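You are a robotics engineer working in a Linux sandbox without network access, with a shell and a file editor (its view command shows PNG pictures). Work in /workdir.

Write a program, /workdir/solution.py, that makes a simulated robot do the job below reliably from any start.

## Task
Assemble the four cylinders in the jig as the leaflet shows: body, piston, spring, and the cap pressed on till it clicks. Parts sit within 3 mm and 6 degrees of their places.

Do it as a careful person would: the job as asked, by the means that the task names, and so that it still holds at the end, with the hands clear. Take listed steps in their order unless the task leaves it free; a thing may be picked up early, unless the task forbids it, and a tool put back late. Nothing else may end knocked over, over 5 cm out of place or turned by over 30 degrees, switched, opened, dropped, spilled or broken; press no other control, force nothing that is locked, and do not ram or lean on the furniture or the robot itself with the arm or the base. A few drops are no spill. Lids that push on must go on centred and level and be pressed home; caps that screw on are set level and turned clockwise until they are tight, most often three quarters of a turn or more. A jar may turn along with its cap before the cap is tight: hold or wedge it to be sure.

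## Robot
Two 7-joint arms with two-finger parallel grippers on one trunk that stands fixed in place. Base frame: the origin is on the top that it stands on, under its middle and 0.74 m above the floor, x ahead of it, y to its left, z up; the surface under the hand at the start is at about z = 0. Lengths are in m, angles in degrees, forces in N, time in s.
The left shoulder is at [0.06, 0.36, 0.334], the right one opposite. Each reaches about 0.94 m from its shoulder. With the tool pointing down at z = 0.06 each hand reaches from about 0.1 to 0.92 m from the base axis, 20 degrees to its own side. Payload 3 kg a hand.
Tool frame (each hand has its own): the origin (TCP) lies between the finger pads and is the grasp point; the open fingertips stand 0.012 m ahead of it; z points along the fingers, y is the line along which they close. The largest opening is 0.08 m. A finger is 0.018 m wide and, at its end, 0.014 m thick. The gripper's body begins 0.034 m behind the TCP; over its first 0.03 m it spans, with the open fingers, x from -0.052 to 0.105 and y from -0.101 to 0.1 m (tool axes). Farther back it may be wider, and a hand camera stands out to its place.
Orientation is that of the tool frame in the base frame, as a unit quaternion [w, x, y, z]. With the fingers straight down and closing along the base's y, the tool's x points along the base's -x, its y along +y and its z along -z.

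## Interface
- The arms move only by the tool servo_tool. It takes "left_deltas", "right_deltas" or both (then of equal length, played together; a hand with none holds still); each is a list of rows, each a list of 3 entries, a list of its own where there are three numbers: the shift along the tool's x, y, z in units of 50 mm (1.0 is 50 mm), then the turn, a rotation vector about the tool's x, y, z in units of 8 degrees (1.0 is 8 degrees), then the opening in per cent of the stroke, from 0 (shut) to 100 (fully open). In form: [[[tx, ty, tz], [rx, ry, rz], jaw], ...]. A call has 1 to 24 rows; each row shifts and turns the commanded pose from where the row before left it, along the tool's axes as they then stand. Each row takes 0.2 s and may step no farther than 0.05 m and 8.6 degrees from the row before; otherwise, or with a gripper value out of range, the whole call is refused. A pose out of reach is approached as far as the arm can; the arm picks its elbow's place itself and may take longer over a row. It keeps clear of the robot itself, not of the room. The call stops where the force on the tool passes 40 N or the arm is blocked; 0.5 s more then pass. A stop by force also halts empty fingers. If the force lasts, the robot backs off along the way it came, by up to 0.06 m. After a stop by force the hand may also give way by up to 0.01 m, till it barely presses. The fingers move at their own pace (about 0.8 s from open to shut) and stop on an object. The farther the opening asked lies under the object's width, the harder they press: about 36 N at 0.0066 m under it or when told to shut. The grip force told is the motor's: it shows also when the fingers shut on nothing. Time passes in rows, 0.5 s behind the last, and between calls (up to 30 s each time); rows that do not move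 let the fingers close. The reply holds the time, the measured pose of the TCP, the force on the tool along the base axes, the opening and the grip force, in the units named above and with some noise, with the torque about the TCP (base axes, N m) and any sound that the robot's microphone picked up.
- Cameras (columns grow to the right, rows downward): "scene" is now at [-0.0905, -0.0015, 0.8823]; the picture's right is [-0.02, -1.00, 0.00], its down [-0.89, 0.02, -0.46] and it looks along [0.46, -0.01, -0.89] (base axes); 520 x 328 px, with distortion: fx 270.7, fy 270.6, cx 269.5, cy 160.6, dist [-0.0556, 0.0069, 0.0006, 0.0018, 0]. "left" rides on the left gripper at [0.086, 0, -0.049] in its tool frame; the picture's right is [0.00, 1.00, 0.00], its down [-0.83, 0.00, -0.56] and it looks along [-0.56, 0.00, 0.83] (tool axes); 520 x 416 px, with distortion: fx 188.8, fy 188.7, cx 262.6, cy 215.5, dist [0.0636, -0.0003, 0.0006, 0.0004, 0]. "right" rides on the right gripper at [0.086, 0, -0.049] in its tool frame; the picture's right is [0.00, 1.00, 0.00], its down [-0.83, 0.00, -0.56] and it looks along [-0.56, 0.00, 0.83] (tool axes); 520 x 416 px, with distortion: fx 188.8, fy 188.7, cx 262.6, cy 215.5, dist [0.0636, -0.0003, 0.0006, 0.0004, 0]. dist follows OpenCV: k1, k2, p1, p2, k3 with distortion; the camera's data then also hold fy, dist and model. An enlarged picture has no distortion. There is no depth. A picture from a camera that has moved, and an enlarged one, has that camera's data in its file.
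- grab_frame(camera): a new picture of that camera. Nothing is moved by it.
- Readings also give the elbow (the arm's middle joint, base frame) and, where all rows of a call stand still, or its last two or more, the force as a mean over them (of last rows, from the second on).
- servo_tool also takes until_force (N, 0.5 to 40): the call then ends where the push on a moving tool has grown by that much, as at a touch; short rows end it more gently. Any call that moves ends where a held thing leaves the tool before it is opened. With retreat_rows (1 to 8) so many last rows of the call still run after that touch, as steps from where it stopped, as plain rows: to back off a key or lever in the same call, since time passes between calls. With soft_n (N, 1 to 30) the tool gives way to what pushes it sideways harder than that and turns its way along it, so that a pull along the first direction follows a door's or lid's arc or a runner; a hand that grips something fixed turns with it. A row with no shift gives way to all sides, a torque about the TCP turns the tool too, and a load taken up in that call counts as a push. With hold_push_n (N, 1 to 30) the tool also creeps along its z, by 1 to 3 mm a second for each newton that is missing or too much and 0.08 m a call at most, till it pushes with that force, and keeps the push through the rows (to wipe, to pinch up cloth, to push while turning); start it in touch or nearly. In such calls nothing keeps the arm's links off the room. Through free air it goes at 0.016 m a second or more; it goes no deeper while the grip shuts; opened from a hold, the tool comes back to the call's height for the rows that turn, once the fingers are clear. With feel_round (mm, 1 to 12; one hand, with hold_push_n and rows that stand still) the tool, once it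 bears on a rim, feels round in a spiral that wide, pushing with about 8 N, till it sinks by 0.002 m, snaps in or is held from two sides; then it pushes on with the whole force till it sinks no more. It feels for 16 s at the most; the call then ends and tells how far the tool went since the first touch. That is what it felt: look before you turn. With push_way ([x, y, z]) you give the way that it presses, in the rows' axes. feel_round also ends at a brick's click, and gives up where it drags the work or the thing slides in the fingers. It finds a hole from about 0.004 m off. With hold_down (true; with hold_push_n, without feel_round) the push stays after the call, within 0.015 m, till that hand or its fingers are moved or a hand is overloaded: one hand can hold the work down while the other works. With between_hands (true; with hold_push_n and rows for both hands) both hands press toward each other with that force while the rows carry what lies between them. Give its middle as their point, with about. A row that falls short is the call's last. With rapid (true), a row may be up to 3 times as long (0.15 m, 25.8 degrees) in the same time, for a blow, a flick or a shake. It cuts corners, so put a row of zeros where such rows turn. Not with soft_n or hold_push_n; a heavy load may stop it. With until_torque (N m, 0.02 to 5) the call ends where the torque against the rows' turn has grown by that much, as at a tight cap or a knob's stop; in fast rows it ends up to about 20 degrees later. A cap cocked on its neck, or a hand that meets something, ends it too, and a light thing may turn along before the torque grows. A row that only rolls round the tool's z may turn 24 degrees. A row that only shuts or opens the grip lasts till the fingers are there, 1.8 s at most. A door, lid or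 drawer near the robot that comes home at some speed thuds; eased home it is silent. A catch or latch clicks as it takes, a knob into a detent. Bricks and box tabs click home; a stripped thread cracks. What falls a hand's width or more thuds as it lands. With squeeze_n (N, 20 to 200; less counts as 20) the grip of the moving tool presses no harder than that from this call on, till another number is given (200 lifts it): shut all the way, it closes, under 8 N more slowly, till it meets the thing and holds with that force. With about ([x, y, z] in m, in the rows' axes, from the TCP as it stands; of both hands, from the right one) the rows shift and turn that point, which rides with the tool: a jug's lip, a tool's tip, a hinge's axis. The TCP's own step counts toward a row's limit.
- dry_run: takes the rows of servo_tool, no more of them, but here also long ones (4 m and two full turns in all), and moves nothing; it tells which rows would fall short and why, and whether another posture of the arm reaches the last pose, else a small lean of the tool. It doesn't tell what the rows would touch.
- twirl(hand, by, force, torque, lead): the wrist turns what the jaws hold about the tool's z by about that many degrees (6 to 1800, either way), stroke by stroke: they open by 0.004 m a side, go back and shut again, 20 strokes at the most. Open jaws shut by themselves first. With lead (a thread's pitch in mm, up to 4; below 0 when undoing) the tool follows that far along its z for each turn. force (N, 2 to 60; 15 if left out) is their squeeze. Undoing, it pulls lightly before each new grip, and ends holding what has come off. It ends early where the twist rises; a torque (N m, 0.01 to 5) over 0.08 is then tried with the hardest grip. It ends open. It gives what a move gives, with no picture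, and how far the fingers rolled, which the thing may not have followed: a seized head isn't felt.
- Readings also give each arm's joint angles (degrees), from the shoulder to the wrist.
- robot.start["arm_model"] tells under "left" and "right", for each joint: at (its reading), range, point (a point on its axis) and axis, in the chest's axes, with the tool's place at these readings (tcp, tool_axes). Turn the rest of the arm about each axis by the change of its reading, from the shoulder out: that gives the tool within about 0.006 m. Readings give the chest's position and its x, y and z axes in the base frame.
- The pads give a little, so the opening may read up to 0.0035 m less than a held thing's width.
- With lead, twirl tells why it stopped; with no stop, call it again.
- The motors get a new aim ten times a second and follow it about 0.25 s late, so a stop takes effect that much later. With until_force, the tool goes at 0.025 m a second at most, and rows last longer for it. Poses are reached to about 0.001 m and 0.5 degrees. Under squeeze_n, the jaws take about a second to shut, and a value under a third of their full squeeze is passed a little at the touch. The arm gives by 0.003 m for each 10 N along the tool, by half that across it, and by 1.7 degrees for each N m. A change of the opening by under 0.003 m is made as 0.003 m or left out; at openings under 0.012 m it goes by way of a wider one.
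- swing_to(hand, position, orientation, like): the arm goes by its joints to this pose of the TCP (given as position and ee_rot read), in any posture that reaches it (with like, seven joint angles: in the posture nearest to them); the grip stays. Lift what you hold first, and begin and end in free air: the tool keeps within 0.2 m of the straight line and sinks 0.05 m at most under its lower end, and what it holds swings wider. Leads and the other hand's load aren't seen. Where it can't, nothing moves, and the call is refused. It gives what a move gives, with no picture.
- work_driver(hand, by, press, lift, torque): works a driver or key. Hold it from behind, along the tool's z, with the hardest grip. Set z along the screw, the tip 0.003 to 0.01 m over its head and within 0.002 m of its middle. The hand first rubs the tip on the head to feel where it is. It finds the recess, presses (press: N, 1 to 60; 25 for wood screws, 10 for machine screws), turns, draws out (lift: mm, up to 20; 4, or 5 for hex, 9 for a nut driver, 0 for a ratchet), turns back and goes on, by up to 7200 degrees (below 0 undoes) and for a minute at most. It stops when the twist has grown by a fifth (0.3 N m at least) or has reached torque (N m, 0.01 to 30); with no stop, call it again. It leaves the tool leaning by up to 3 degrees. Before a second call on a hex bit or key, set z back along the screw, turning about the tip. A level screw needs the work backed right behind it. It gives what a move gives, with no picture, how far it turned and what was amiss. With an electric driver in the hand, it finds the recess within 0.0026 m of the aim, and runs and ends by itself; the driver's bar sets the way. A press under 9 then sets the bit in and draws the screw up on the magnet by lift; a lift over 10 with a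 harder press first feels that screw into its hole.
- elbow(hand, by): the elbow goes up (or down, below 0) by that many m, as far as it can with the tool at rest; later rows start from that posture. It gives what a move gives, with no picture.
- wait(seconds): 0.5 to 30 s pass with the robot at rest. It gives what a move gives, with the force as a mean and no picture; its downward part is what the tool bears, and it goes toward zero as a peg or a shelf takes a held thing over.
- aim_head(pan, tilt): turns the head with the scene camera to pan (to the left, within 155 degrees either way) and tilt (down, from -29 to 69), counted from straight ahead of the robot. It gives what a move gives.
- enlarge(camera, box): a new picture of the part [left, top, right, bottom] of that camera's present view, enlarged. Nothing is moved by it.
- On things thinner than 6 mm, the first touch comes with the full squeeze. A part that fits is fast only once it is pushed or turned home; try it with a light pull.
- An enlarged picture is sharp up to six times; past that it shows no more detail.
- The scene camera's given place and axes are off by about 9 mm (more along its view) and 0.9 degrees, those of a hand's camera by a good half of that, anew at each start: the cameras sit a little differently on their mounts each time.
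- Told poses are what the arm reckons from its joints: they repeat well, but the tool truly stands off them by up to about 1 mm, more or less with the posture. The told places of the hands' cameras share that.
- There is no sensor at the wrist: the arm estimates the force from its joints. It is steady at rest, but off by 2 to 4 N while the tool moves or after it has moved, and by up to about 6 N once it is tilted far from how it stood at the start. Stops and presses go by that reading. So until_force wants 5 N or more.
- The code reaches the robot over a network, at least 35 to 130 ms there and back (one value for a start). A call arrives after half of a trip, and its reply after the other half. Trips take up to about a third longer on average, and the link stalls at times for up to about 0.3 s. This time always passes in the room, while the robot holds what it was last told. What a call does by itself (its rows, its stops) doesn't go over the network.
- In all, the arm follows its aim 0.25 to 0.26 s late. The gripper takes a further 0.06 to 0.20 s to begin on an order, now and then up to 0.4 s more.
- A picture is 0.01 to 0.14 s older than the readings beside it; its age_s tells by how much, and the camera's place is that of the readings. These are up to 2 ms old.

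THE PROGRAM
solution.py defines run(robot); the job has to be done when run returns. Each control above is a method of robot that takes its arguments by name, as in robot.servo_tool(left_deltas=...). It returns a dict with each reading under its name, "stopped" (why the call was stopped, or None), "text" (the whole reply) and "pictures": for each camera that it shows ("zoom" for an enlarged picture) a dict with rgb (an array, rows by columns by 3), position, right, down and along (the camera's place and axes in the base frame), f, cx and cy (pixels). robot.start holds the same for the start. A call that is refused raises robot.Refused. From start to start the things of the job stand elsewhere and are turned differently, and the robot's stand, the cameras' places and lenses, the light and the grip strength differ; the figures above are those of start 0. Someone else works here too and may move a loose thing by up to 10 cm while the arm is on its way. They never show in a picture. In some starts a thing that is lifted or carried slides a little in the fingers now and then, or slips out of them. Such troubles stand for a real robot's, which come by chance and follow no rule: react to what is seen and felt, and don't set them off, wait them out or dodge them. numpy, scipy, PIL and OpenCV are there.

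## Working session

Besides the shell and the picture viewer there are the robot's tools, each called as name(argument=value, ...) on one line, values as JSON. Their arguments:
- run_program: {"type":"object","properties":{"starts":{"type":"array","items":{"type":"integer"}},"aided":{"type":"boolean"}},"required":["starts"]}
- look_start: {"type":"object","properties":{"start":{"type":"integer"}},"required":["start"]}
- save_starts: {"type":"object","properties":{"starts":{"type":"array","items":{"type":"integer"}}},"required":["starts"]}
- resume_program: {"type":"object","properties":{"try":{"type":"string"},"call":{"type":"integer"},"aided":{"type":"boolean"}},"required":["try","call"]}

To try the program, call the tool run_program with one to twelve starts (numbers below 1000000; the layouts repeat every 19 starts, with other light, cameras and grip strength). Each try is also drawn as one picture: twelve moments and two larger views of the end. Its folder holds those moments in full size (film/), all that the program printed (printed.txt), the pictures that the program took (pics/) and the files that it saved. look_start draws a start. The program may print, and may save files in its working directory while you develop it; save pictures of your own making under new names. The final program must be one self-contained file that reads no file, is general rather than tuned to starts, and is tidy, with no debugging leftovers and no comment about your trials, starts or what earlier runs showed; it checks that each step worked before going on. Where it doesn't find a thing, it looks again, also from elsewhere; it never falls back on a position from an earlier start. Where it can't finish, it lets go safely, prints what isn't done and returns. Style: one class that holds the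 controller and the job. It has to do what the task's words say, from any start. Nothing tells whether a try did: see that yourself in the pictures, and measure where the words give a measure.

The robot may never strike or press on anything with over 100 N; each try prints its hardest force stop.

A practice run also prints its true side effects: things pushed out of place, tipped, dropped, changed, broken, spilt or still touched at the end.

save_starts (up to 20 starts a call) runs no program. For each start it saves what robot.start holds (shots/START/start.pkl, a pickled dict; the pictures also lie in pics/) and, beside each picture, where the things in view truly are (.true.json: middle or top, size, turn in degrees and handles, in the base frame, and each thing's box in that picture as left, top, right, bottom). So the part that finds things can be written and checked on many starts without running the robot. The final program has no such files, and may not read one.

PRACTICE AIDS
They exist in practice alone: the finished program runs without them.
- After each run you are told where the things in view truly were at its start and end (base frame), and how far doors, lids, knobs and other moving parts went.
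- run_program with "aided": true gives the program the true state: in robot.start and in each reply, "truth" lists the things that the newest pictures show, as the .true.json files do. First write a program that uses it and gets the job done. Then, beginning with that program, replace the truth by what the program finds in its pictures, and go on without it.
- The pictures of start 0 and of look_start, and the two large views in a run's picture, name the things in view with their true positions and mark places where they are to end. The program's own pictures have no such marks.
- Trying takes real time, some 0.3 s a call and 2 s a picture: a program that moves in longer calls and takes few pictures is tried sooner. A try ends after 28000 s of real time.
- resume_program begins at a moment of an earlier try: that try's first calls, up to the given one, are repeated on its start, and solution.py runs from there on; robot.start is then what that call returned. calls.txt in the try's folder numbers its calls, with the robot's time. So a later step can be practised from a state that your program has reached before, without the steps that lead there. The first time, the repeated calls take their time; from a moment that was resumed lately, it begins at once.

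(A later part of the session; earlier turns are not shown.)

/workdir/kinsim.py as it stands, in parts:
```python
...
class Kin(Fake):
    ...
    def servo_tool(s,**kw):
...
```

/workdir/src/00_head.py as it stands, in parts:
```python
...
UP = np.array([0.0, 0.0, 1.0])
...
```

View /workdir/v/a.png

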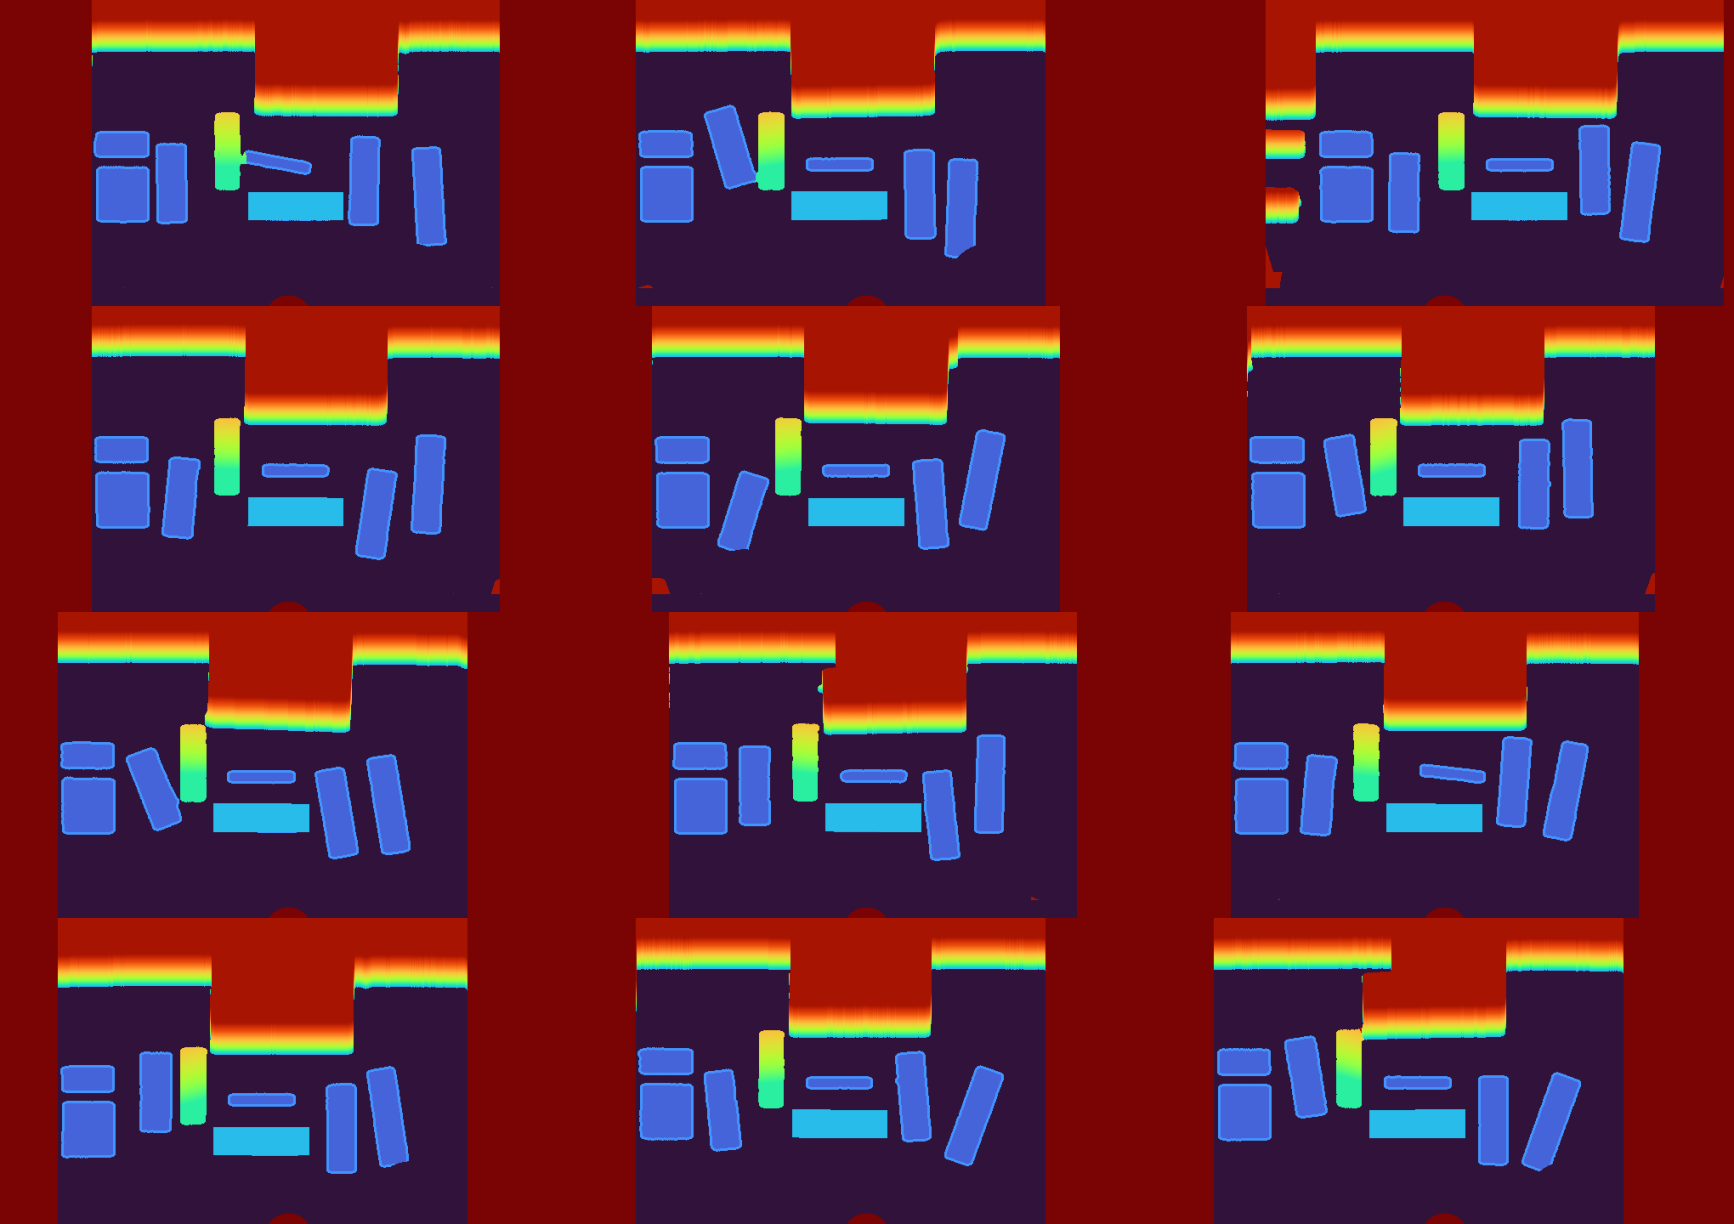

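```bash
cd /workdir && f(){ grep -v " plan\| lower\|leave_on\|servo_tool.*changed by" runs/020_start$1/trace.txt | awk -v a=$2 -v b=$3 '{match($0,/#[0-9]+/); n=substr($0,RSTART+1,RLENGTH-1)+0; if(n>=a&&n<=b)print}' | grep -v " pick\|line_up" | sed 's/cpu[0-9.]* //; s/ax\[0.0, 0.0, 1.0\]/UP/g; s/, q\[[^]]*\]//' | cut -c1-230; echo; }; f 0 325 360; f 5 303 470
```

```text
    #330-332 t=503 measure[right, [<spring [398.0, 68.5, 7.0] ax[-0.87, 0.5, 0.0]>], 0.0120, 180.0000] -> [<spring [396.9, 68.5, 7.0] ax[-0.98, 0.21, 0.0]>] | off truth [0.0, -0.0, 0.0] tilt 90
    #332-337 t=513 grip[<spring [396.9, 68.5, 7.0] ax[-0.98, 0.21, 0.0]>, right, [387.0, 69.8, 13.5], R(yaw -177 tilt 0)] -> None held <spring [-3.5, -1.8, 6.5] ax[0.97, 0.26, -0.0]> holds True
  #337-344 t=526 put_down[right] -> None
#329-344 t=526 add_part[3] -> None stacks [3, 3, 3, 2] clicked []
    #345-348 t=534 measure[right, [<spring [172.1, 9.8, 7.0] ax[-0.37, -0.93, 0.0]>], 0.0120, -111.4380] -> None
  #348-355 t=539 search_near[right, spring, [172.1, 9.8, 7.0]] -> None <spring [169.3, 8.7, 0.0] UP>
#344-355 t=539 add_part[3] -> None stacks [3, 3, 3, 2] clicked []
    #359-363 t=551 measure[left, [<spring [169.3, 8.7, 0.0] UP>], 0.0120, -165.0000] -> [<spring [169.3, 7.4, 0.0] UP>] | off truth [-0.7, -0.6, 0.0] tilt 180
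#355-378 t=574 add_part[3] -> None stacks [3, 3, 3, 3] clicked []

    #306-308 t=443 measure[left, [<spring [373.9, -323.7, 7.0] ax[0.0, 1.0, 0.0]>], 0.0120, -90.0000] -> [<spring [372.6, -324.4, 7.0] ax[0.0, 1.0, 0.0]>] | off truth [-1.4, -1.4, 0.0] tilt 90
    #308-313 t=454 grip[<spring [372.6, -324.4, 7.0] ax[0.0, 1.0, 0.0]>, left, [372.6, -320.4, 15.9], R(yaw -90 tilt -20)] -> None held <spring [0.5, 0.0, 9.5] ax[0.94, -0.0, -0.34]> holds True
  #313-318 t=464 put_down[left] -> None
#305-318 t=464 add_part[2] -> None stacks [3, 3, 2, 2] clicked []
    #319-321 t=468 measure[left, [<spring [410.2, -160.1, 0.0] UP>], 0.0120, -75.0000] -> None
  #321-328 t=476 search_near[left, spring, [410.2, -160.1, 0.0]] -> None <spring [569.9, -364.7, 7.0] ax[1.0, 0.0, 0.0]> <spring [393.6, -164.3, 7.0] ax[1.0, 0.0, 0.0]>
#318-328 t=476 add_part[2] -> None stacks [3, 3, 2, 2] clicked []
    #330-333 t=489 measure[right, [<spring [393.6, -164.3, 7.0] ax[1.0, 0.0, 0.0]>], 0.0120, 180.0000] -> [<spring [394.5, -165.2, 7.0] ax[1.0, 0.0, 0.0]>] | off truth [0.5, -0.2, 0.0] tilt 90
    #333-338 t=502 grip[<spring [394.5, -165.2, 7.0] ax[1.0, 0.0, 0.0]>, right, [401.5, -165.2, 15.9], R(yaw 180 tilt -20)] -> None held <spring [-3.7, -0.0, 11.0] ax[0.94, 0.0, -0.34]> holds True
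  #338-345 t=516 put_down[right] -> None
#328-345 t=516 add_part[2] -> None stacks [3, 3, 2, 2] clicked []
    #347-350 t=529 measure[left, [<spring [372.8, -170.2, 0.0] UP>], 0.0120, -75.0000] -> [<spring [376.1, -170.8, 0.0] UP>] | off truth [0.1, 0.2, 0.0] tilt 0
    #350-355 t=538 grip[<spring [376.1, -170.8, 0.0] UP>, left, [376.1, -170.8, 13.5], R(yaw -90 tilt 0)] -> None held <spring [0.1, -0.0, 14.1] ax[-0.0, 0.0, -1.0]> holds True
    #355-357 t=540 measure[left, [<silver body [297.8, -53.8, 14.0] UP>, <black piston [297.8, -53.8, 17.0] UP>], 0.0060, -105.0003] -> [<silver body [298.0, -53.7, 14.0] UP>, <black piston [298.0, -53.7, 17.0] UP>] | off truth [-
  #355-362 t=547 insert[left, 2] -> True
#345-365 t=550 add_part[2] -> None stacks [3, 3, 3, 2] clicked []
    #367-369 t=560 measure[right, [<spring [569.9, -364.7, 7.0] ax[1.0, 0.0, 0.0]>], 0.0120, 30.0000] -> [<spring [569.7, -362.7, 7.0] ax[1.0, 0.0, 0.0]>] | off truth [1.7, 2.3, 0.0] tilt 90
    #369-376 t=573 grip[<spring [569.7, -362.7, 7.0] ax[1.0, 0.0, 0.0]>, right, [579.3, -361.2, 15.9], R(yaw 30 tilt -20)] -> None held None holds False
  #384 servo_tool t=583.3 right p=[0.6621, -0.3646, 0.2899] F=[-2.0, -0.7, 0.2] op=0.08/0.0 q=[  5.  16.  -6. 102.   1.  70.  -1.] stop=stopped in row 3 (right hand): the arm was blocked (hand on something  ['the right wrist leant
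  #385 servo_tool t=585.3 right p=[0.6622, -0.3638, 0.2905] F=[-2.8, -0.7, 1.3] op=0.08/0.0 q=[  5.  16.  -6. 102.   1.  70.  -1.] stop=stopped in row 1 (right hand): the arm was blocked (hand on something  ['the right wrist leant
  #386 servo_tool t=586.5 right p=[0.6747, -0.3633, 0.2914] F=[-2.6, -0.4, 1.4] op=0.08/0.0 q=[ 5. 18. -6. 99.  1. 71. -1.] stop=stopped in row 1 (right hand): the force on the tool passed its limit  ['the right wrist leant on som
        #383-386 t=586 travel[right, [698.3, -364.7, 289.5], R(yaw 0 tilt 8)] -> False
  #387 servo_tool t=587.2 right p=[0.6742, -0.3634, 0.2915] F=[-3.0, 0.3, 0.7] op=0.08/0.0 q=[ 5. 18. -6. 99.  1. 71. -1.] stop=stopped in row 2 (right hand): the arm was blocked (hand on something  ['the right wrist leant on some
  #388 servo_tool t=588.0 right p=[0.6736, -0.3632, 0.2912] F=[-3.2, -0.1, -0.1] op=0.08/0.0 q=[ 5. 18. -6. 99.  1. 71. -1.] stop=stopped in row 2 (right hand): the arm was blocked (hand on something  ['the right wrist leant on so
  #389 servo_tool t=588.8 right p=[0.6735, -0.3632, 0.291] F=[-2.8, -0.2, 0.5] op=0.08/0.0 q=[ 5. 18. -6. 99.  1. 71. -1.] stop=stopped in row 2 (right hand): the arm was blocked (hand on something  ['the right wrist leant on some
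        #386-389 t=589 travel[right, [681.3, -364.7, 272.4], R(yaw 0 tilt 22)] -> False
  #390 servo_tool t=589.6 right p=[0.6733, -0.3631, 0.291] F=[-2.5, -0.8, 1.5] op=0.08/0.0 q=[ 5. 18. -6. 99.  1. 71. -1.] stop=stopped in row 2 (right hand): the arm was blocked (hand on something  ['the right wrist leant on some
  #391 servo_tool t=590.5 right p=[0.6726, -0.3633, 0.2916] F=[-3.5, -1.3, 3.2] op=0.08/0.1 q=[ 5. 18. -6. 99.  1. 72. -1.] stop=stopped in row 2 (right hand): the arm was blocked (hand on something  ['the right wrist leant on som
  #392 servo_tool t=591.2 right p=[0.6723, -0.3631, 0.2917] F=[-2.2, -0.7, 2.5] op=0.08/0.2 q=[ 5. 18. -6. 99.  1. 72. -1.] stop=stopped in row 2 (right hand): the arm was blocked (hand on something  ['the right wrist leant on som
        #389-392 t=591 travel[right, [698.3, -364.7, 339.5], R(yaw 0 tilt 8)] -> False
  #393 servo_tool t=592.1 right p=[0.6716, -0.363, 0.2923] F=[-1.9, 0.3, 2.7] op=0.08/0.1 q=[ 5. 18. -6. 99.  1. 72. -1.] stop=stopped in row 2 (right hand): the arm was blocked (hand on something  ['the right wrist leant on somet
  #394 servo_tool t=592.9 right p=[0.6703, -0.363, 0.2925] F=[-2.4, -0.7, 2.3] op=0.08/0.1 q=[ 5. 18. -6. 99.  1. 72. -1.] stop=stopped in row 2 (right hand): the arm was blocked (hand on something  ['the right wrist leant on some
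  #395 servo_tool t=593.7 right p=[0.6695, -0.363, 0.2927] F=[-2.2, -1.4, 1.1] op=0.08/0.1 q=[ 5. 18. -6. 99.  1. 72. -1.] stop=stopped in row 2 (right hand): the arm was blocked (hand on something  ['the right wrist leant on some
        #392-395 t=594 travel[right, [681.3, -364.7, 322.4], R(yaw 0 tilt 22)] -> False
  #396 servo_tool t=594.6 right p=[0.6698, -0.3656, 0.292] F=[-1.4, -1.0, 1.3] op=0.08/0.1 q=[ 5. 18. -6. 99.  2. 72.  1.] stop=stopped in row 2 (right hand): the arm was blocked; the commanded pose ['the right wrist leant on some
  #397 servo_tool t=595.5 right p=[0.6698, -0.3687, 0.2919] F=[-2.9, 0.1, 1.0] op=0.08/0.1 q=[ 5. 18. -6. 99.  2. 72.  3.] stop=stopped in row 2 (right hand): the arm was blocked; the commanded pose ['the right wrist leant on some
  #398 servo_tool t=596.5 right p=[0.6698, -0.3715, 0.2916] F=[-3.1, 0.6, 0.4] op=0.08/0.1 q=[ 5. 18. -7. 99.  3. 72.  8.] stop=stopped in row 3 (right hand): the arm was blocked (hand on something  ['the right wrist leant on some
        #395-398 t=596 travel[right, [675.3, -420.1, 289.5], R(yaw -45 tilt 8)] -> False
      #383-398 t=596 look_down[right, [619.9, -364.7, 0.0], 0.3500, 0] -> False
  #376-398 t=596 search_near[right, spring, [569.9, -364.7, 7.0]] -> None <spring [569.7, -365.1, 7.0] ax[1.0, 0.0, 0.0]>
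#365-398 t=596 add_part[3] -> None stacks [3, 3, 3, 2] clicked []
  #399 servo_tool t=598.1 left p=[0.4832, 0.3603, 0.5597] F=[0.4, -1.3, 0.6] op=0.0244/0.0 q=[ 18. -23. -14. 108.  -5.  94.   5.] stop=None ['hardest press of base, trunk or arm so far: 124 N']
  #400 servo_tool t=599.1 right p=[0.6692, -0.3711, 0.291] F=[-2.8, -0.5, 0.1] op=0.0268/0.1 q=[ 5. 18. -7. 99.  3. 73.  8.] stop=stopped in row 1 (right hand): the arm was blocked (hand on something  ['the right wrist leant on so
  #401 servo_tool t=600.3 right p=[0.6693, -0.3707, 0.3609] F=[-2.5, 0.1, 0.7] op=0.0268/0.1 q=[ 5. 16. -7. 92.  3. 82.  8.] stop=None ['hardest press of base, trunk or arm so far: 124 N']
  #402 swing_to t=602.1 right p=[0.4831, -0.3593, 0.5602] F=[-1.6, -0.7, 2.4] op=0.0268/0.1 q=[  1. -22.  -1. 108.  -0.  94.   1.] stop=None ['hardest press of base, trunk or arm so far: 124 N']
          #400-402 t=602 withdraw[right] -> None
        #400-402 t=602 travel[right, [517.5, -381.0, 89.4], R(yaw -165 tilt 22)] -> False
  #403 servo_tool t=603.3 right p=[0.4837, -0.3604, 0.56] F=[-1.6, -0.5, 2.7] op=0.0268/0.0 q=[  1. -22.  -1. 108.  -0.  94.   0.] stop=None ['hardest press of base, trunk or arm so far: 124 N']
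  #404 swing_to t=606.9 right p=[0.5376, -0.3753, 0.15] F=[-2.0, -0.1, 2.2] op=0.0268/0.1 q=[  3.   7.   0. 142. 124.   8.  47.] stop=None ['hardest press of base, trunk or arm so far: 124 N']
  #405 servo_tool t=608.4 right p=[0.537, -0.3756, 0.0769] F=[-0.1, 1.3, 3.6] op=0.0268/0.0 q=[  3.  19.  -2. 137. 142.  14.  27.] stop=None ['hardest press of base, trunk or arm so far: 124 N']
    #400-406 t=608 measure[right, [<spring [569.7, -365.1, 7.0] ax[1.0, 0.0, 0.0]>], 0.0120, -165.0000] -> [<spring [570.2, -361.5, 7.0] ax[0.95, -0.31, 0.0]>] | off truth [1.8, 1.3, 0.0] tilt 90
  #407 servo_tool t=609.5 right p=[0.5645, -0.3663, 0.0523] F=[-2.4, -0.3, 2.2] op=0.0268/0.2 q=[  4.  27.   1. 128. 140.   6.  33.] stop=None ['hardest press of base, trunk or arm so far: 124 N']
  #408 servo_tool t=611.1 right p=[0.5659, -0.366, 0.0313] F=[-1.3, -2.1, 3.5] op=0.0268/0.2 q=[  6.  30.  -2. 126. 142.   8.  31.] stop=None ['hardest press of base, trunk or arm so far: 124 N']
  #409 servo_tool t=614.5 right p=[0.5741, -0.3644, 0.0172] F=[-3.3, -0.3, 2.6] op=0.0268/0.0 q=[  6.  33.  -2. 124. 142.   8.  32.] stop=None ['hardest press of base, trunk or arm so far: 124 N']
  #410 servo_tool t=615.9 right p=[0.5741, -0.3644, 0.0173] F=[-3.3, -0.5, 2.7] op=0.0124/30.4 q=[  6.  33.  -2. 124. 142.   8.  32.] stop=None ['hardest press of base, trunk or arm so far: 124 N']
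  #411 servo_tool t=617.4 right p=[0.562, -0.3671, 0.0523] F=[-1.1, 0.9, 1.3] op=0.0123/31.3 q=[  4.  27.   0. 128. 140.   6.  34.] stop=None ['hardest press of base, trunk or arm so far: 124 N']
    #406-411 t=617 grip[<spring [570.2, -361.5, 7.0] ax[0.95, -0.31, 0.0]>, right, [573.9, -364.3, 16.4], R(yaw -168 tilt 30)] -> None held <spring [2.6, 3.5, 13.2] ax[-0.75, -0.5, -0.43]> holds True
  #412 servo_tool t=621.0 right p=[0.5621, -0.3671, 0.36] F=[-0.7, -0.1, 0.1] op=0.0123/31.2 q=[-74. -51.  63. 140.  72.  58. 119.] stop=None ['hardest press of base, trunk or arm so far: 124 N']
  #413 swing_to t=624.6 right p=[0.4832, -0.36, 0.5598] F=[-2.7, 0.5, 2.0] op=0.0123/31.3 q=[  0. -22.   0. 108.  -0.  94.   0.] stop=None ['hardest press of base, trunk or arm so far: 124 N']
        #411-413 t=625 withdraw[right] -> None
  #414 servo_tool t=625.6 right p=[0.4831, -0.3598, 0.5608] F=[-3.1, -0.1, 1.2] op=0.0123/31.2 q=[  0. -22.   0. 108.  -0.  94.  -0.] stop=None ['hardest press of base, trunk or arm so far: 124 N']
  #415 swing_to t=629.6 right p=[0.4996, -0.1691, 0.1501] F=[-2.1, -0.1, 1.4] op=0.0123/30.9 q=[ 99.  17. -65. 152.  34.   4.   3.] stop=None ['hardest press of base, trunk or arm so far: 124 N']
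  #416 servo_tool t=631.2 right p=[0.5002, -0.17, 0.0388] F=[-2.0, -0.8, 0.6] op=0.0123/30.5 q=[ 42.  28.  -7. 146.  36. -16.  -1.] stop=None ['hardest press of base, trunk or arm so far: 124 N']
  #417 servo_tool t=632.1 right p=[0.5004, -0.1702, 0.0325] F=[-3.0, -1.5, 1.4] op=0.0123/31.7 q=[ 40.  30.  -6. 146.  36. -16.  -0.] stop=None ['hardest press of base, trunk or arm so far: 124 N']
  #418 servo_tool t=634.9 right p=[0.4996, -0.1702, 0.0188] F=[-2.9, -0.2, 2.4] op=0.0123/30.9 q=[ 37.  32.  -2. 144.  40. -19.  -4.] stop=None ['hardest press of base, trunk or arm so far: 124 N']
  #419 servo_tool t=636.2 right p=[0.4996, -0.1702, 0.0188] F=[-2.8, 0.0, 2.6] op=0.0243/0.1 q=[ 37.  32.  -2. 144.  40. -19.  -4.] stop=None ['hardest press of base, trunk or arm so far: 124 N']
  #420 servo_tool t=637.6 right p=[0.4996, -0.1703, 0.0589] F=[-2.4, -2.1, 0.5] op=0.0243/0.1 q=[ 47.  26. -11. 146.  45. -13.  -8.] stop=None ['hardest press of base, trunk or arm so far: 124 N']
  #411-420 t=638 put_down[right] -> None
#398-420 t=638 add_part[3] -> None stacks [3, 3, 3, 2] clicked []
  #421 servo_tool t=639.5 right p=[0.4988, -0.1696, 0.1504] F=[-1.8, -0.8, 1.8] op=0.0243/0.0 q=[101.  19. -66. 151.  40.   4.  -1.] stop=None ['hardest press of base, trunk or arm so far: 124 N']
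  #422 swing_to t=643.1 right p=[0.4835, -0.3602, 0.5608] F=[-2.2, -0.9, 1.6] op=0.0243/0.1 q=[  0. -22.  -0. 108.   0.  94.   0.] stop=None ['hardest press of base, trunk or arm so far: 124 N']
  #423 servo_tool t=644.3 right p=[0.4836, -0.3589, 0.5595] F=[-3.0, -0.4, 1.9] op=0.0243/0.1 q=[  0. -22.  -0. 108.   0.  94.  -0.] stop=None ['hardest press of base, trunk or arm so far: 124 N']
  #424 servo_tool t=645.4 left p=[0.4831, 0.3603, 0.5598] F=[-0.6, -0.1, 0.7] op=0.0274/0.0 q=[ 18. -23. -14. 108.  -5.  94.   5.] stop=None ['hardest press of base, trunk or arm so far: 124 N']
  #425 servo_tool t=651.0 left p=[0.457, -0.2334, 0.15] F=[0.2, -1.3, 1.3] op=0.0274/0.0 q=[ 48.  43.  13.  82. -19.  60. -60.] stop=None ['hardest press of base, trunk or arm so far: 124 N']
  #426 servo_tool t=652.1 left p=[0.4577, -0.2326, 0.1063] F=[-0.8, -0.3, 0.8] op=0.0274/0.1 q=[ 48.  47.  12.  82. -20.  56. -59.] stop=None ['hardest press of base, trunk or arm so far: 124 N']
    #424-427 t=652 measure[left, [<spring [500.8, -165.5, 7.0] ax[0.73, -0.68, 0.0]>], 0.0120, -27.9917] -> None
  #428 servo_tool t=654.0 left p=[0.4577, -0.2325, 0.1065] F=[-0.9, -0.3, 0.8] op=0.08/0.0 q=[ 48.  47.  12.  82. -20.  56. -59.] stop=None ['hardest press of base, trunk or arm so far: 124 N']
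  #429 servo_tool t=655.3 left p=[0.4579, -0.2326, 0.1501] F=[-1.0, -2.4, 1.1] op=0.08/0.1 q=[ 48.  43.  13.  82. -19.  60. -60.] stop=None ['hardest press of base, trunk or arm so far: 124 N']
  #430 swing_to t=658.5 left p=[0.5286, -0.1652, 0.2901] F=[-0.4, -1.1, -1.4] op=0.08/0.0 q=[47. 34. -0. 75.  6. 76. 45.] stop=None ['hardest press of base, trunk or arm so far: 124 N']
  #431 servo_tool t=659.6 left p=[0.5294, -0.1664, 0.2888] F=[-3.4, -1.4, 0.3] op=0.08/0.1 q=[47. 35. -0. 74.  6. 78. 45.] stop=None ['hardest press of base, trunk or arm so far: 124 N']
  #434 servo_tool t=660.9 left p=[0.5817, -0.1133, 0.2894] F=[0.6, -0.4, 0.5] op=0.08/0.1 q=[42. 35. -2. 74.  6. 78. 39.] stop=None ['hardest press of base, trunk or arm so far: 124 N']
  #427-436 t=661 search_near[left, spring, [500.8, -165.5, 7.0]] -> None <spring [500.5, -170.6, 0.0] UP>
#420-436 t=661 add_part[3] -> None stacks [3, 3, 3, 2] clicked []
  #437 servo_tool t=663.4 left p=[0.5812, -0.1139, 0.2897] F=[0.6, 0.6, 0.8] op=0.0274/0.1 q=[42. 35. -2. 74.  6. 78. 39.] stop=None ['hardest press of base, trunk or arm so far: 124 N']
  #438 servo_tool t=664.9 left p=[0.5442, -0.1765, 0.1558] F=[-0.6, 0.0, -0.3] op=0.0274/0.1 q=[48. 44. -2. 78.  9. 62. 57.] stop=None ['hardest press of base, trunk or arm so far: 124 N']
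    #437-439 t=665 measure[left, [<spring [500.5, -170.6, 0.0] UP>], 0.0120, 15.0000] -> [<spring [500.4, -170.7, 0.0] UP>] | off truth [0.4, 0.3, 0.0] tilt 180
  #440 servo_tool t=666.5 left p=[0.5006, -0.1713, 0.0518] F=[-0.8, -0.9, 2.7] op=0.0274/0.0 q=[54. 46. -4. 92.  5. 42. 62.] stop=None ['hardest press of base, trunk or arm so far: 124 N']
  #441 servo_tool t=668.1 left p=[0.4999, -0.1711, 0.0315] F=[0.8, -3.1, 1.1] op=0.0274/0.1 q=[54. 49. -4. 91.  5. 40. 62.] stop=None ['hardest press of base, trunk or arm so far: 124 N']
  #442 servo_tool t=671.6 left p=[0.5006, -0.1712, 0.0133] F=[-1.0, -0.8, 0.9] op=0.0274/0.0 q=[54. 51. -4. 90.  5. 39. 62.] stop=None ['hardest press of base, trunk or arm so far: 124 N']
  #443 servo_tool t=673.1 left p=[0.5006, -0.1712, 0.0132] F=[-1.0, -0.8, 0.9] op=0.0132/30.9 q=[54. 51. -4. 90.  5. 39. 62.] stop=None ['hardest press of base, trunk or arm so far: 124 N']
  #444 servo_tool t=674.7 left p=[0.5003, -0.1707, 0.0524] F=[0.5, 0.9, -0.1] op=0.0132/30.3 q=[54. 46. -4. 92.  5. 42. 63.] stop=None ['hardest press of base, trunk or arm so far: 124 N']
    #439-444 t=675 grip[<spring [500.4, -170.7, 0.0] UP>, left, [500.4, -170.7, 13.5], R(yaw 15 tilt 0)] -> None held <spring [0.1, -0.0, 13.3] ax[0.0, 0.0, -1.0]> holds True
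  #445 servo_tool t=676.6 left p=[0.3728, -0.1021, 0.1252] F=[-1.2, -1.3, -0.1] op=0.0132/31.5 q=[ 53.  21.   1. 124.  11.  39.  61.] stop=None ['hardest press of base, trunk or arm so far: 124 N']
    #444-446 t=677 measure[left, [<black body [298.2, -122.5, 14.0] UP>, <silver piston [298.2, -122.5, 17.0] UP>], 0.0060, 15.0000] -> [<black body [298.6, -122.1, 14.0] UP>, <silver piston [298.6, -122.1, 17.0] UP>] | off truth 
  #447 servo_tool t=677.9 left p=[0.2995, -0.1215, 0.0893] F=[0.5, 0.0, 0.2] op=0.0132/31.0 q=[ 65.  22.  -1. 130.   1.  29.  78.] stop=None ['hardest press of base, trunk or arm so far: 124 N']
  #449 servo_tool t=678.8 left p=[0.2983, -0.1225, 0.0891] F=[-0.9, -1.0, -1.2] op=0.0132/31.3 q=[ 64.  22.  -1. 130.   2.  28.  78.] stop=None ['hardest press of base, trunk or arm so far: 124 N']
  #450 servo_tool t=680.0 left p=[0.2989, -0.1219, 0.0757] F=[1.0, -0.5, -2.1] op=0.0132/30.7 q=[ 65.  24.  -1. 129.   1.  26.  78.] stop=None ['hardest press of base, trunk or arm so far: 124 N']
  #451 servo_tool t=684.1 left p=[0.2993, -0.1219, 0.0543] F=[-0.7, 0.7, 0.9] op=0.0132/31.1 q=[ 65.  27.  -1. 129.   1.  24.  78.] stop=None ['hardest press of base, trunk or arm so far: 124 N']
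  #444-451 t=684 insert[left, 3] -> True
  #452 servo_tool t=685.5 left p=[0.2992, -0.1219, 0.0542] F=[-0.4, 0.1, 2.4] op=0.0252/0.0 q=[ 64.  27.  -0. 129.   2.  24.  77.] stop=None ['hardest press of base, trunk or arm so far: 124 N']
  #453 servo_tool t=686.8 left p=[0.2992, -0.1215, 0.094] F=[-0.3, 0.1, 0.0] op=0.0252/0.1 q=[ 64.  22.  -1. 130.   1.  29.  78.] stop=None ['hardest press of base, trunk or arm so far: 124 N']
#436-454 t=687 add_part[3] -> None stacks [3, 3, 3, 3] clicked []
  #455 servo_tool t=689.5 left p=[0.2993, -0.1218, 0.0943] F=[-0.1, 0.2, 0.2] op=0.0532/0.1 q=[ 64.  22.  -1. 130.   1.  29.  78.] stop=None ['hardest press of base, trunk or arm so far: 124 N']
  #456 servo_tool t=691.5 left p=[0.3509, -0.3403, 0.0938] F=[-0.5, 0.7, 2.2] op=0.0532/0.0 q=[ 61.  50.   5.  82.  23.  40. 102.] stop=None ['hardest press of base, trunk or arm so far: 124 N']
    #455-457 t=692 measure[left, [<cap [317.1, -390.7, 6.3] UP>], 0.0120, -45.0000] -> [<cap [316.1, -389.5, 6.3] UP>] | off truth [0.1, 0.5, 2.3] tilt 0
      #457-457 t=692 come_over[left, [313.1, -388.7, 41.9], R(yaw -15 tilt -10)] -> False
    #457-457 t=692 grip[<cap [316.1, -389.5, 6.3] UP>, left, [316.1, -389.5, 24.2], R(yaw -15 tilt -10)] -> None held None holds False
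  #458 servo_tool t=693.7 left p=[0.3513, -0.3404, 0.0939] F=[-0.7, -0.5, 2.8] op=0.08/0.0 q=[ 61.  50.   5.  82.  24.  40. 102.] stop=None ['hardest press of base, trunk or arm so far: 124 N']
  #459 servo_tool t=695.4 left p=[0.3111, -0.3471, 0.2719] F=[-1.4, -0.8, -0.1] op=0.08/0.0 q=[ 61.  36.   7.  79.  19.  58. 102.] stop=None ['hardest press of base, trunk or arm so far: 124 N']
  #462 servo_tool t=696.7 left p=[0.4106, -0.3483, 0.2722] F=[-2.0, -0.6, 0.1] op=0.08/0.1 q=[56. 48.  6. 58. 18. 70. 99.] stop=None ['hardest press of base, trunk or arm so far: 124 N']
  #457-464 t=697 search_near[left, cap, [317.1, -390.7, 6.3]] -> None <cap [452.9, -387.3, 5.0] UP> <cap [520.7, -385.8, 5.4] UP> <cap [385.0, -388.9, 4.5] UP> <cap [316.0, -390.0, 5.1] UP>
#454-464 t=697 add_part[0] -> None stacks [3, 3, 3, 3] clicked []
  #465 servo_tool t=699.2 left p=[0.4102, -0.3483, 0.272] F=[-1.2, -0.5, 0.4] op=0.053/0.1 q=[56. 48.  6. 58. 18. 69. 99.] stop=None ['hardest press of base, trunk or arm so far: 124 N']
  #466 servo_tool t=700.6 left p=[0.4113, -0.3478, 0.2731] F=[0.2, -1.0, 0.6] op=0.053/0.0 q=[56. 48.  6. 58. 18. 70. 99.] stop=None ['hardest press of base, trunk or arm so far: 124 N']
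  #467 swing_to t=707.5 left p=[0.3017, -0.3155, 0.1503] F=[-1.8, -0.2, 0.6] op=0.053/0.1 q=[  68.   38.    3.   93.   -6.   42. -161.] stop=None ['hardest press of base, trunk or arm so far: 124 N']
  #468 servo_tool t=708.6 left p=[0.3014, -0.3167, 0.1108] F=[-0.9, 0.2, 1.0] op=0.053/0.0 q=[  69.   42.    1.   93.   -5.   38. -161.] stop=None ['hardest press of base, trunk or arm so far: 124 N']
    #465-469 t=709 measure[left, [<cap [316.0, -390.0, 5.1] UP>], 0.0120, -135.0000] -> [<cap [316.0, -389.4, 5.1] UP>] | off truth [-0.0, 0.6, 1.1] tilt 0
  #470 servo_tool t=710.3 left p=[0.3118, -0.385, 0.0612] F=[-1.4, 0.3, 1.6] op=0.053/0.0 q=[  75.   57.   -3.   74.   -7.   35. -146.] stop=None ['hardest press of base, trunk or arm so far: 124 N']
    #469-474 t=718 grip[<cap [316.0, -389.4, 5.1] UP>, left, [316.0, -389.4, 23.5], R(yaw 135 tilt 15)] -> None held <cap [-4.9, -0.0, 18.4] ax[0.26, 0.0, -0.97]> holds True
#464-486 t=736 add_part[0] -> None stacks [4, 3, 3, 3] clicked []
```

```bash
cd /workdir && cat > tr.sh <<'E'
#!/bin/bash
# tr.sh run start from to
grep -v " plan\| lower\|leave_on\|servo_tool.*changed by" /workdir/runs/$(printf %03d $1)_start$2/trace.txt | awk -v a=$3 -v b=$4 '{match($0,/#[0-9]+/); n=substr($0,RSTART+1,RLENGTH-1)+0; if(n>=a&&n<=b)print}' | grep -v " pick\|line_up" | sed 's/cpu[0-9.]* //; s/ax\[0.0, 0.0, 1.0\]/UP/g; s/, q\[[^]]*\]//' | cut -c1-${5:-230}
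E
chmod +x tr.sh; ./tr.sh 20 8 310 600
```

```text
    #315-317 t=471 measure[left, [<spring [485.2, 268.4, 0.0] UP>], 0.0120, 105.0000] -> None
  #317-324 t=479 search_near[left, spring, [485.2, 268.4, 0.0]] -> None <spring [375.3, -64.8, 7.0] ax[-0.97, 0.26, 0.0]> <spring [485.4, 269.1, 0.0] UP>
#313-324 t=479 add_part[2] -> None stacks [3, 3, 2, 2] clicked []
    #325-327 t=487 measure[left, [<spring [485.4, 269.1, 0.0] UP>], 0.0120, 105.0000] -> None
  #327-335 t=496 search_near[left, spring, [485.4, 269.1, 0.0]] -> None <spring [375.3, -64.8, 7.0] ax[-0.97, 0.26, 0.0]> <spring [486.5, 268.6, 0.0] UP>
#324-335 t=496 add_part[2] -> None stacks [3, 3, 2, 2] clicked []
    #336-338 t=503 measure[left, [<spring [486.5, 268.6, 0.0] UP>], 0.0120, 105.0000] -> None
  #338-358 t=518 search_near[left, spring, [486.5, 268.6, 0.0]] -> None <spring [375.3, -64.8, 7.0] ax[-0.97, 0.26, 0.0]>
#335-358 t=518 add_part[2] -> None stacks [3, 3, 2, 2] clicked []
    #359-363 t=529 measure[left, [<spring [375.3, -64.8, 7.0] ax[-0.97, 0.26, 0.0]>], 0.0120, 165.0000] -> [<spring [375.2, -64.1, 7.0] ax[-0.99, 0.16, 0.0]>] | off truth [-1.7, -2.0, 0.0] tilt 90
    #363-368 t=540 grip[<spring [375.2, -64.1, 7.0] ax[-0.99, 0.16, 0.0]>, left, [368.3, -63.0, 15.9], R(yaw 171 tilt -20)] -> None held <spring [-3.4, -0.0, 10.2] ax[0.94, 0.0, -0.34]> holds True
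  #368-375 t=553 put_down[left] -> None
#358-375 t=553 add_part[2] -> None stacks [3, 3, 2, 2] clicked []
    #376-378 t=557 measure[left, [<spring [170.2, 18.1, 0.0] UP>], 0.0120, -120.0000] -> None
  #378-398 t=573 search_near[left, spring, [170.2, 18.1, 0.0]] -> None <spring [171.5, -14.0, 7.0] ax[0.0, 1.0, 0.0]>
#375-398 t=573 add_part[2] -> None stacks [3, 3, 2, 2] clicked []
    #399-401 t=580 measure[left, [<spring [171.5, -14.0, 7.0] ax[0.0, 1.0, 0.0]>], 0.0120, 90.0000] -> [<spring [172.1, -14.2, 7.0] ax[-0.1, 0.99, 0.0]>] | off truth [1.4, -0.2, 0.0] tilt 90
    #401-408 t=597 grip[<spring [172.1, -14.2, 7.0] ax[-0.1, 0.99, 0.0]>, left, [171.4, -7.2, 15.9], R(yaw 96 tilt -20)] -> None held <spring [-3.6, -0.0, 11.5] ax[0.94, 0.0, -0.34]> holds True
  #408-415 t=612 put_down[left] -> None
#398-415 t=612 add_part[2] -> None stacks [3, 3, 2, 2] clicked []
    #419-421 t=624 measure[right, [<spring [169.9, 18.3, 0.0] UP>], 0.0120, -0.0000] -> [<spring [171.1, 15.2, 0.0] UP>] | off truth [1.1, 0.2, 0.0] tilt 180
    #421-426 t=634 grip[<spring [171.1, 15.2, 0.0] UP>, right, [171.1, 15.2, 13.5], R(yaw 0 tilt 0)] -> None held <spring [0.7, 0.0, 12.7] ax[0.0, -0.0, -1.0]> holds True
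    #426-428 t=636 measure[right, [<silver body [298.8, -3.1, 14.0] UP>, <black piston [298.8, -3.1, 17.0] UP>], 0.0060, -15.0009] -> [<silver body [299.5, -3.4, 14.0] UP>, <black piston [299.5, -3.4, 17.0] UP>] | off truth [1.5, 
  #426-433 t=644 insert[right, 2] -> True
#415-436 t=647 add_part[2] -> None stacks [3, 3, 3, 2] clicked []
  #436-513 t=710 search_all[] -> None <cap [472.3, -372.5, 5.4] UP> <cap [405.5, -359.8, 4.9] UP> <cap [338.9, -347.3, 5.6] UP> <cap [271.8, -334.2, 3.9] UP> <spring [261.6, -104.7, 11.0] ax[0.0, 1.0, 0.0]>
    #514-516 t=720 measure[right, [<spring [261.6, -104.7, 11.0] ax[0.0, 1.0, 0.0]>], 0.0120, 60.0000] -> [<spring [261.4, -105.7, 11.0] ax[0.0, 1.0, 0.0]>]
    #516-525 t=737 grip[<spring [261.4, -105.7, 11.0] ax[0.0, 1.0, 0.0]>, right, [261.4, -98.7, 23.9], R(yaw 60 tilt -20)] -> None held None holds False
  #525-549 t=760 search_near[right, spring, [261.6, -104.7, 11.0]] -> None <spring [326.0, -110.7, 11.0] ax[0.26, 0.97, 0.0]>
#436-549 t=760 add_part[3] -> None stacks [3, 3, 3, 2] clicked []
    #551-555 t=775 measure[left, [<spring [326.0, -110.7, 11.0] ax[0.26, 0.97, 0.0]>], 0.0120, 105.0000] -> [<spring [325.9, -110.4, 11.0] ax[0.05, 1.0, 0.0]>] | off truth [28.3, -99.4, -18.0] tilt 180
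    #555-564 t=790 grip[<spring [325.9, -110.4, 11.0] ax[0.05, 1.0, 0.0]>, left, [326.9, -106.3, 19.9], R(yaw 102 tilt -20)] -> None held None holds False
  #564-586 t=811 search_near[left, spring, [326.0, -110.7, 11.0]] -> None 
#549-586 t=811 add_part[3] -> None stacks [3, 3, 3, 2] clicked []
  #586-661 t=872 search_all[] -> None <cap [472.3, -372.5, 5.4] UP> <cap [405.5, -359.8, 4.9] UP> <cap [338.9, -347.3, 5.6] UP> <cap [271.8, -334.2, 3.9] UP>
#586-661 t=872 add_part[3] -> None stacks [3, 3, 3, 2] clicked []
```

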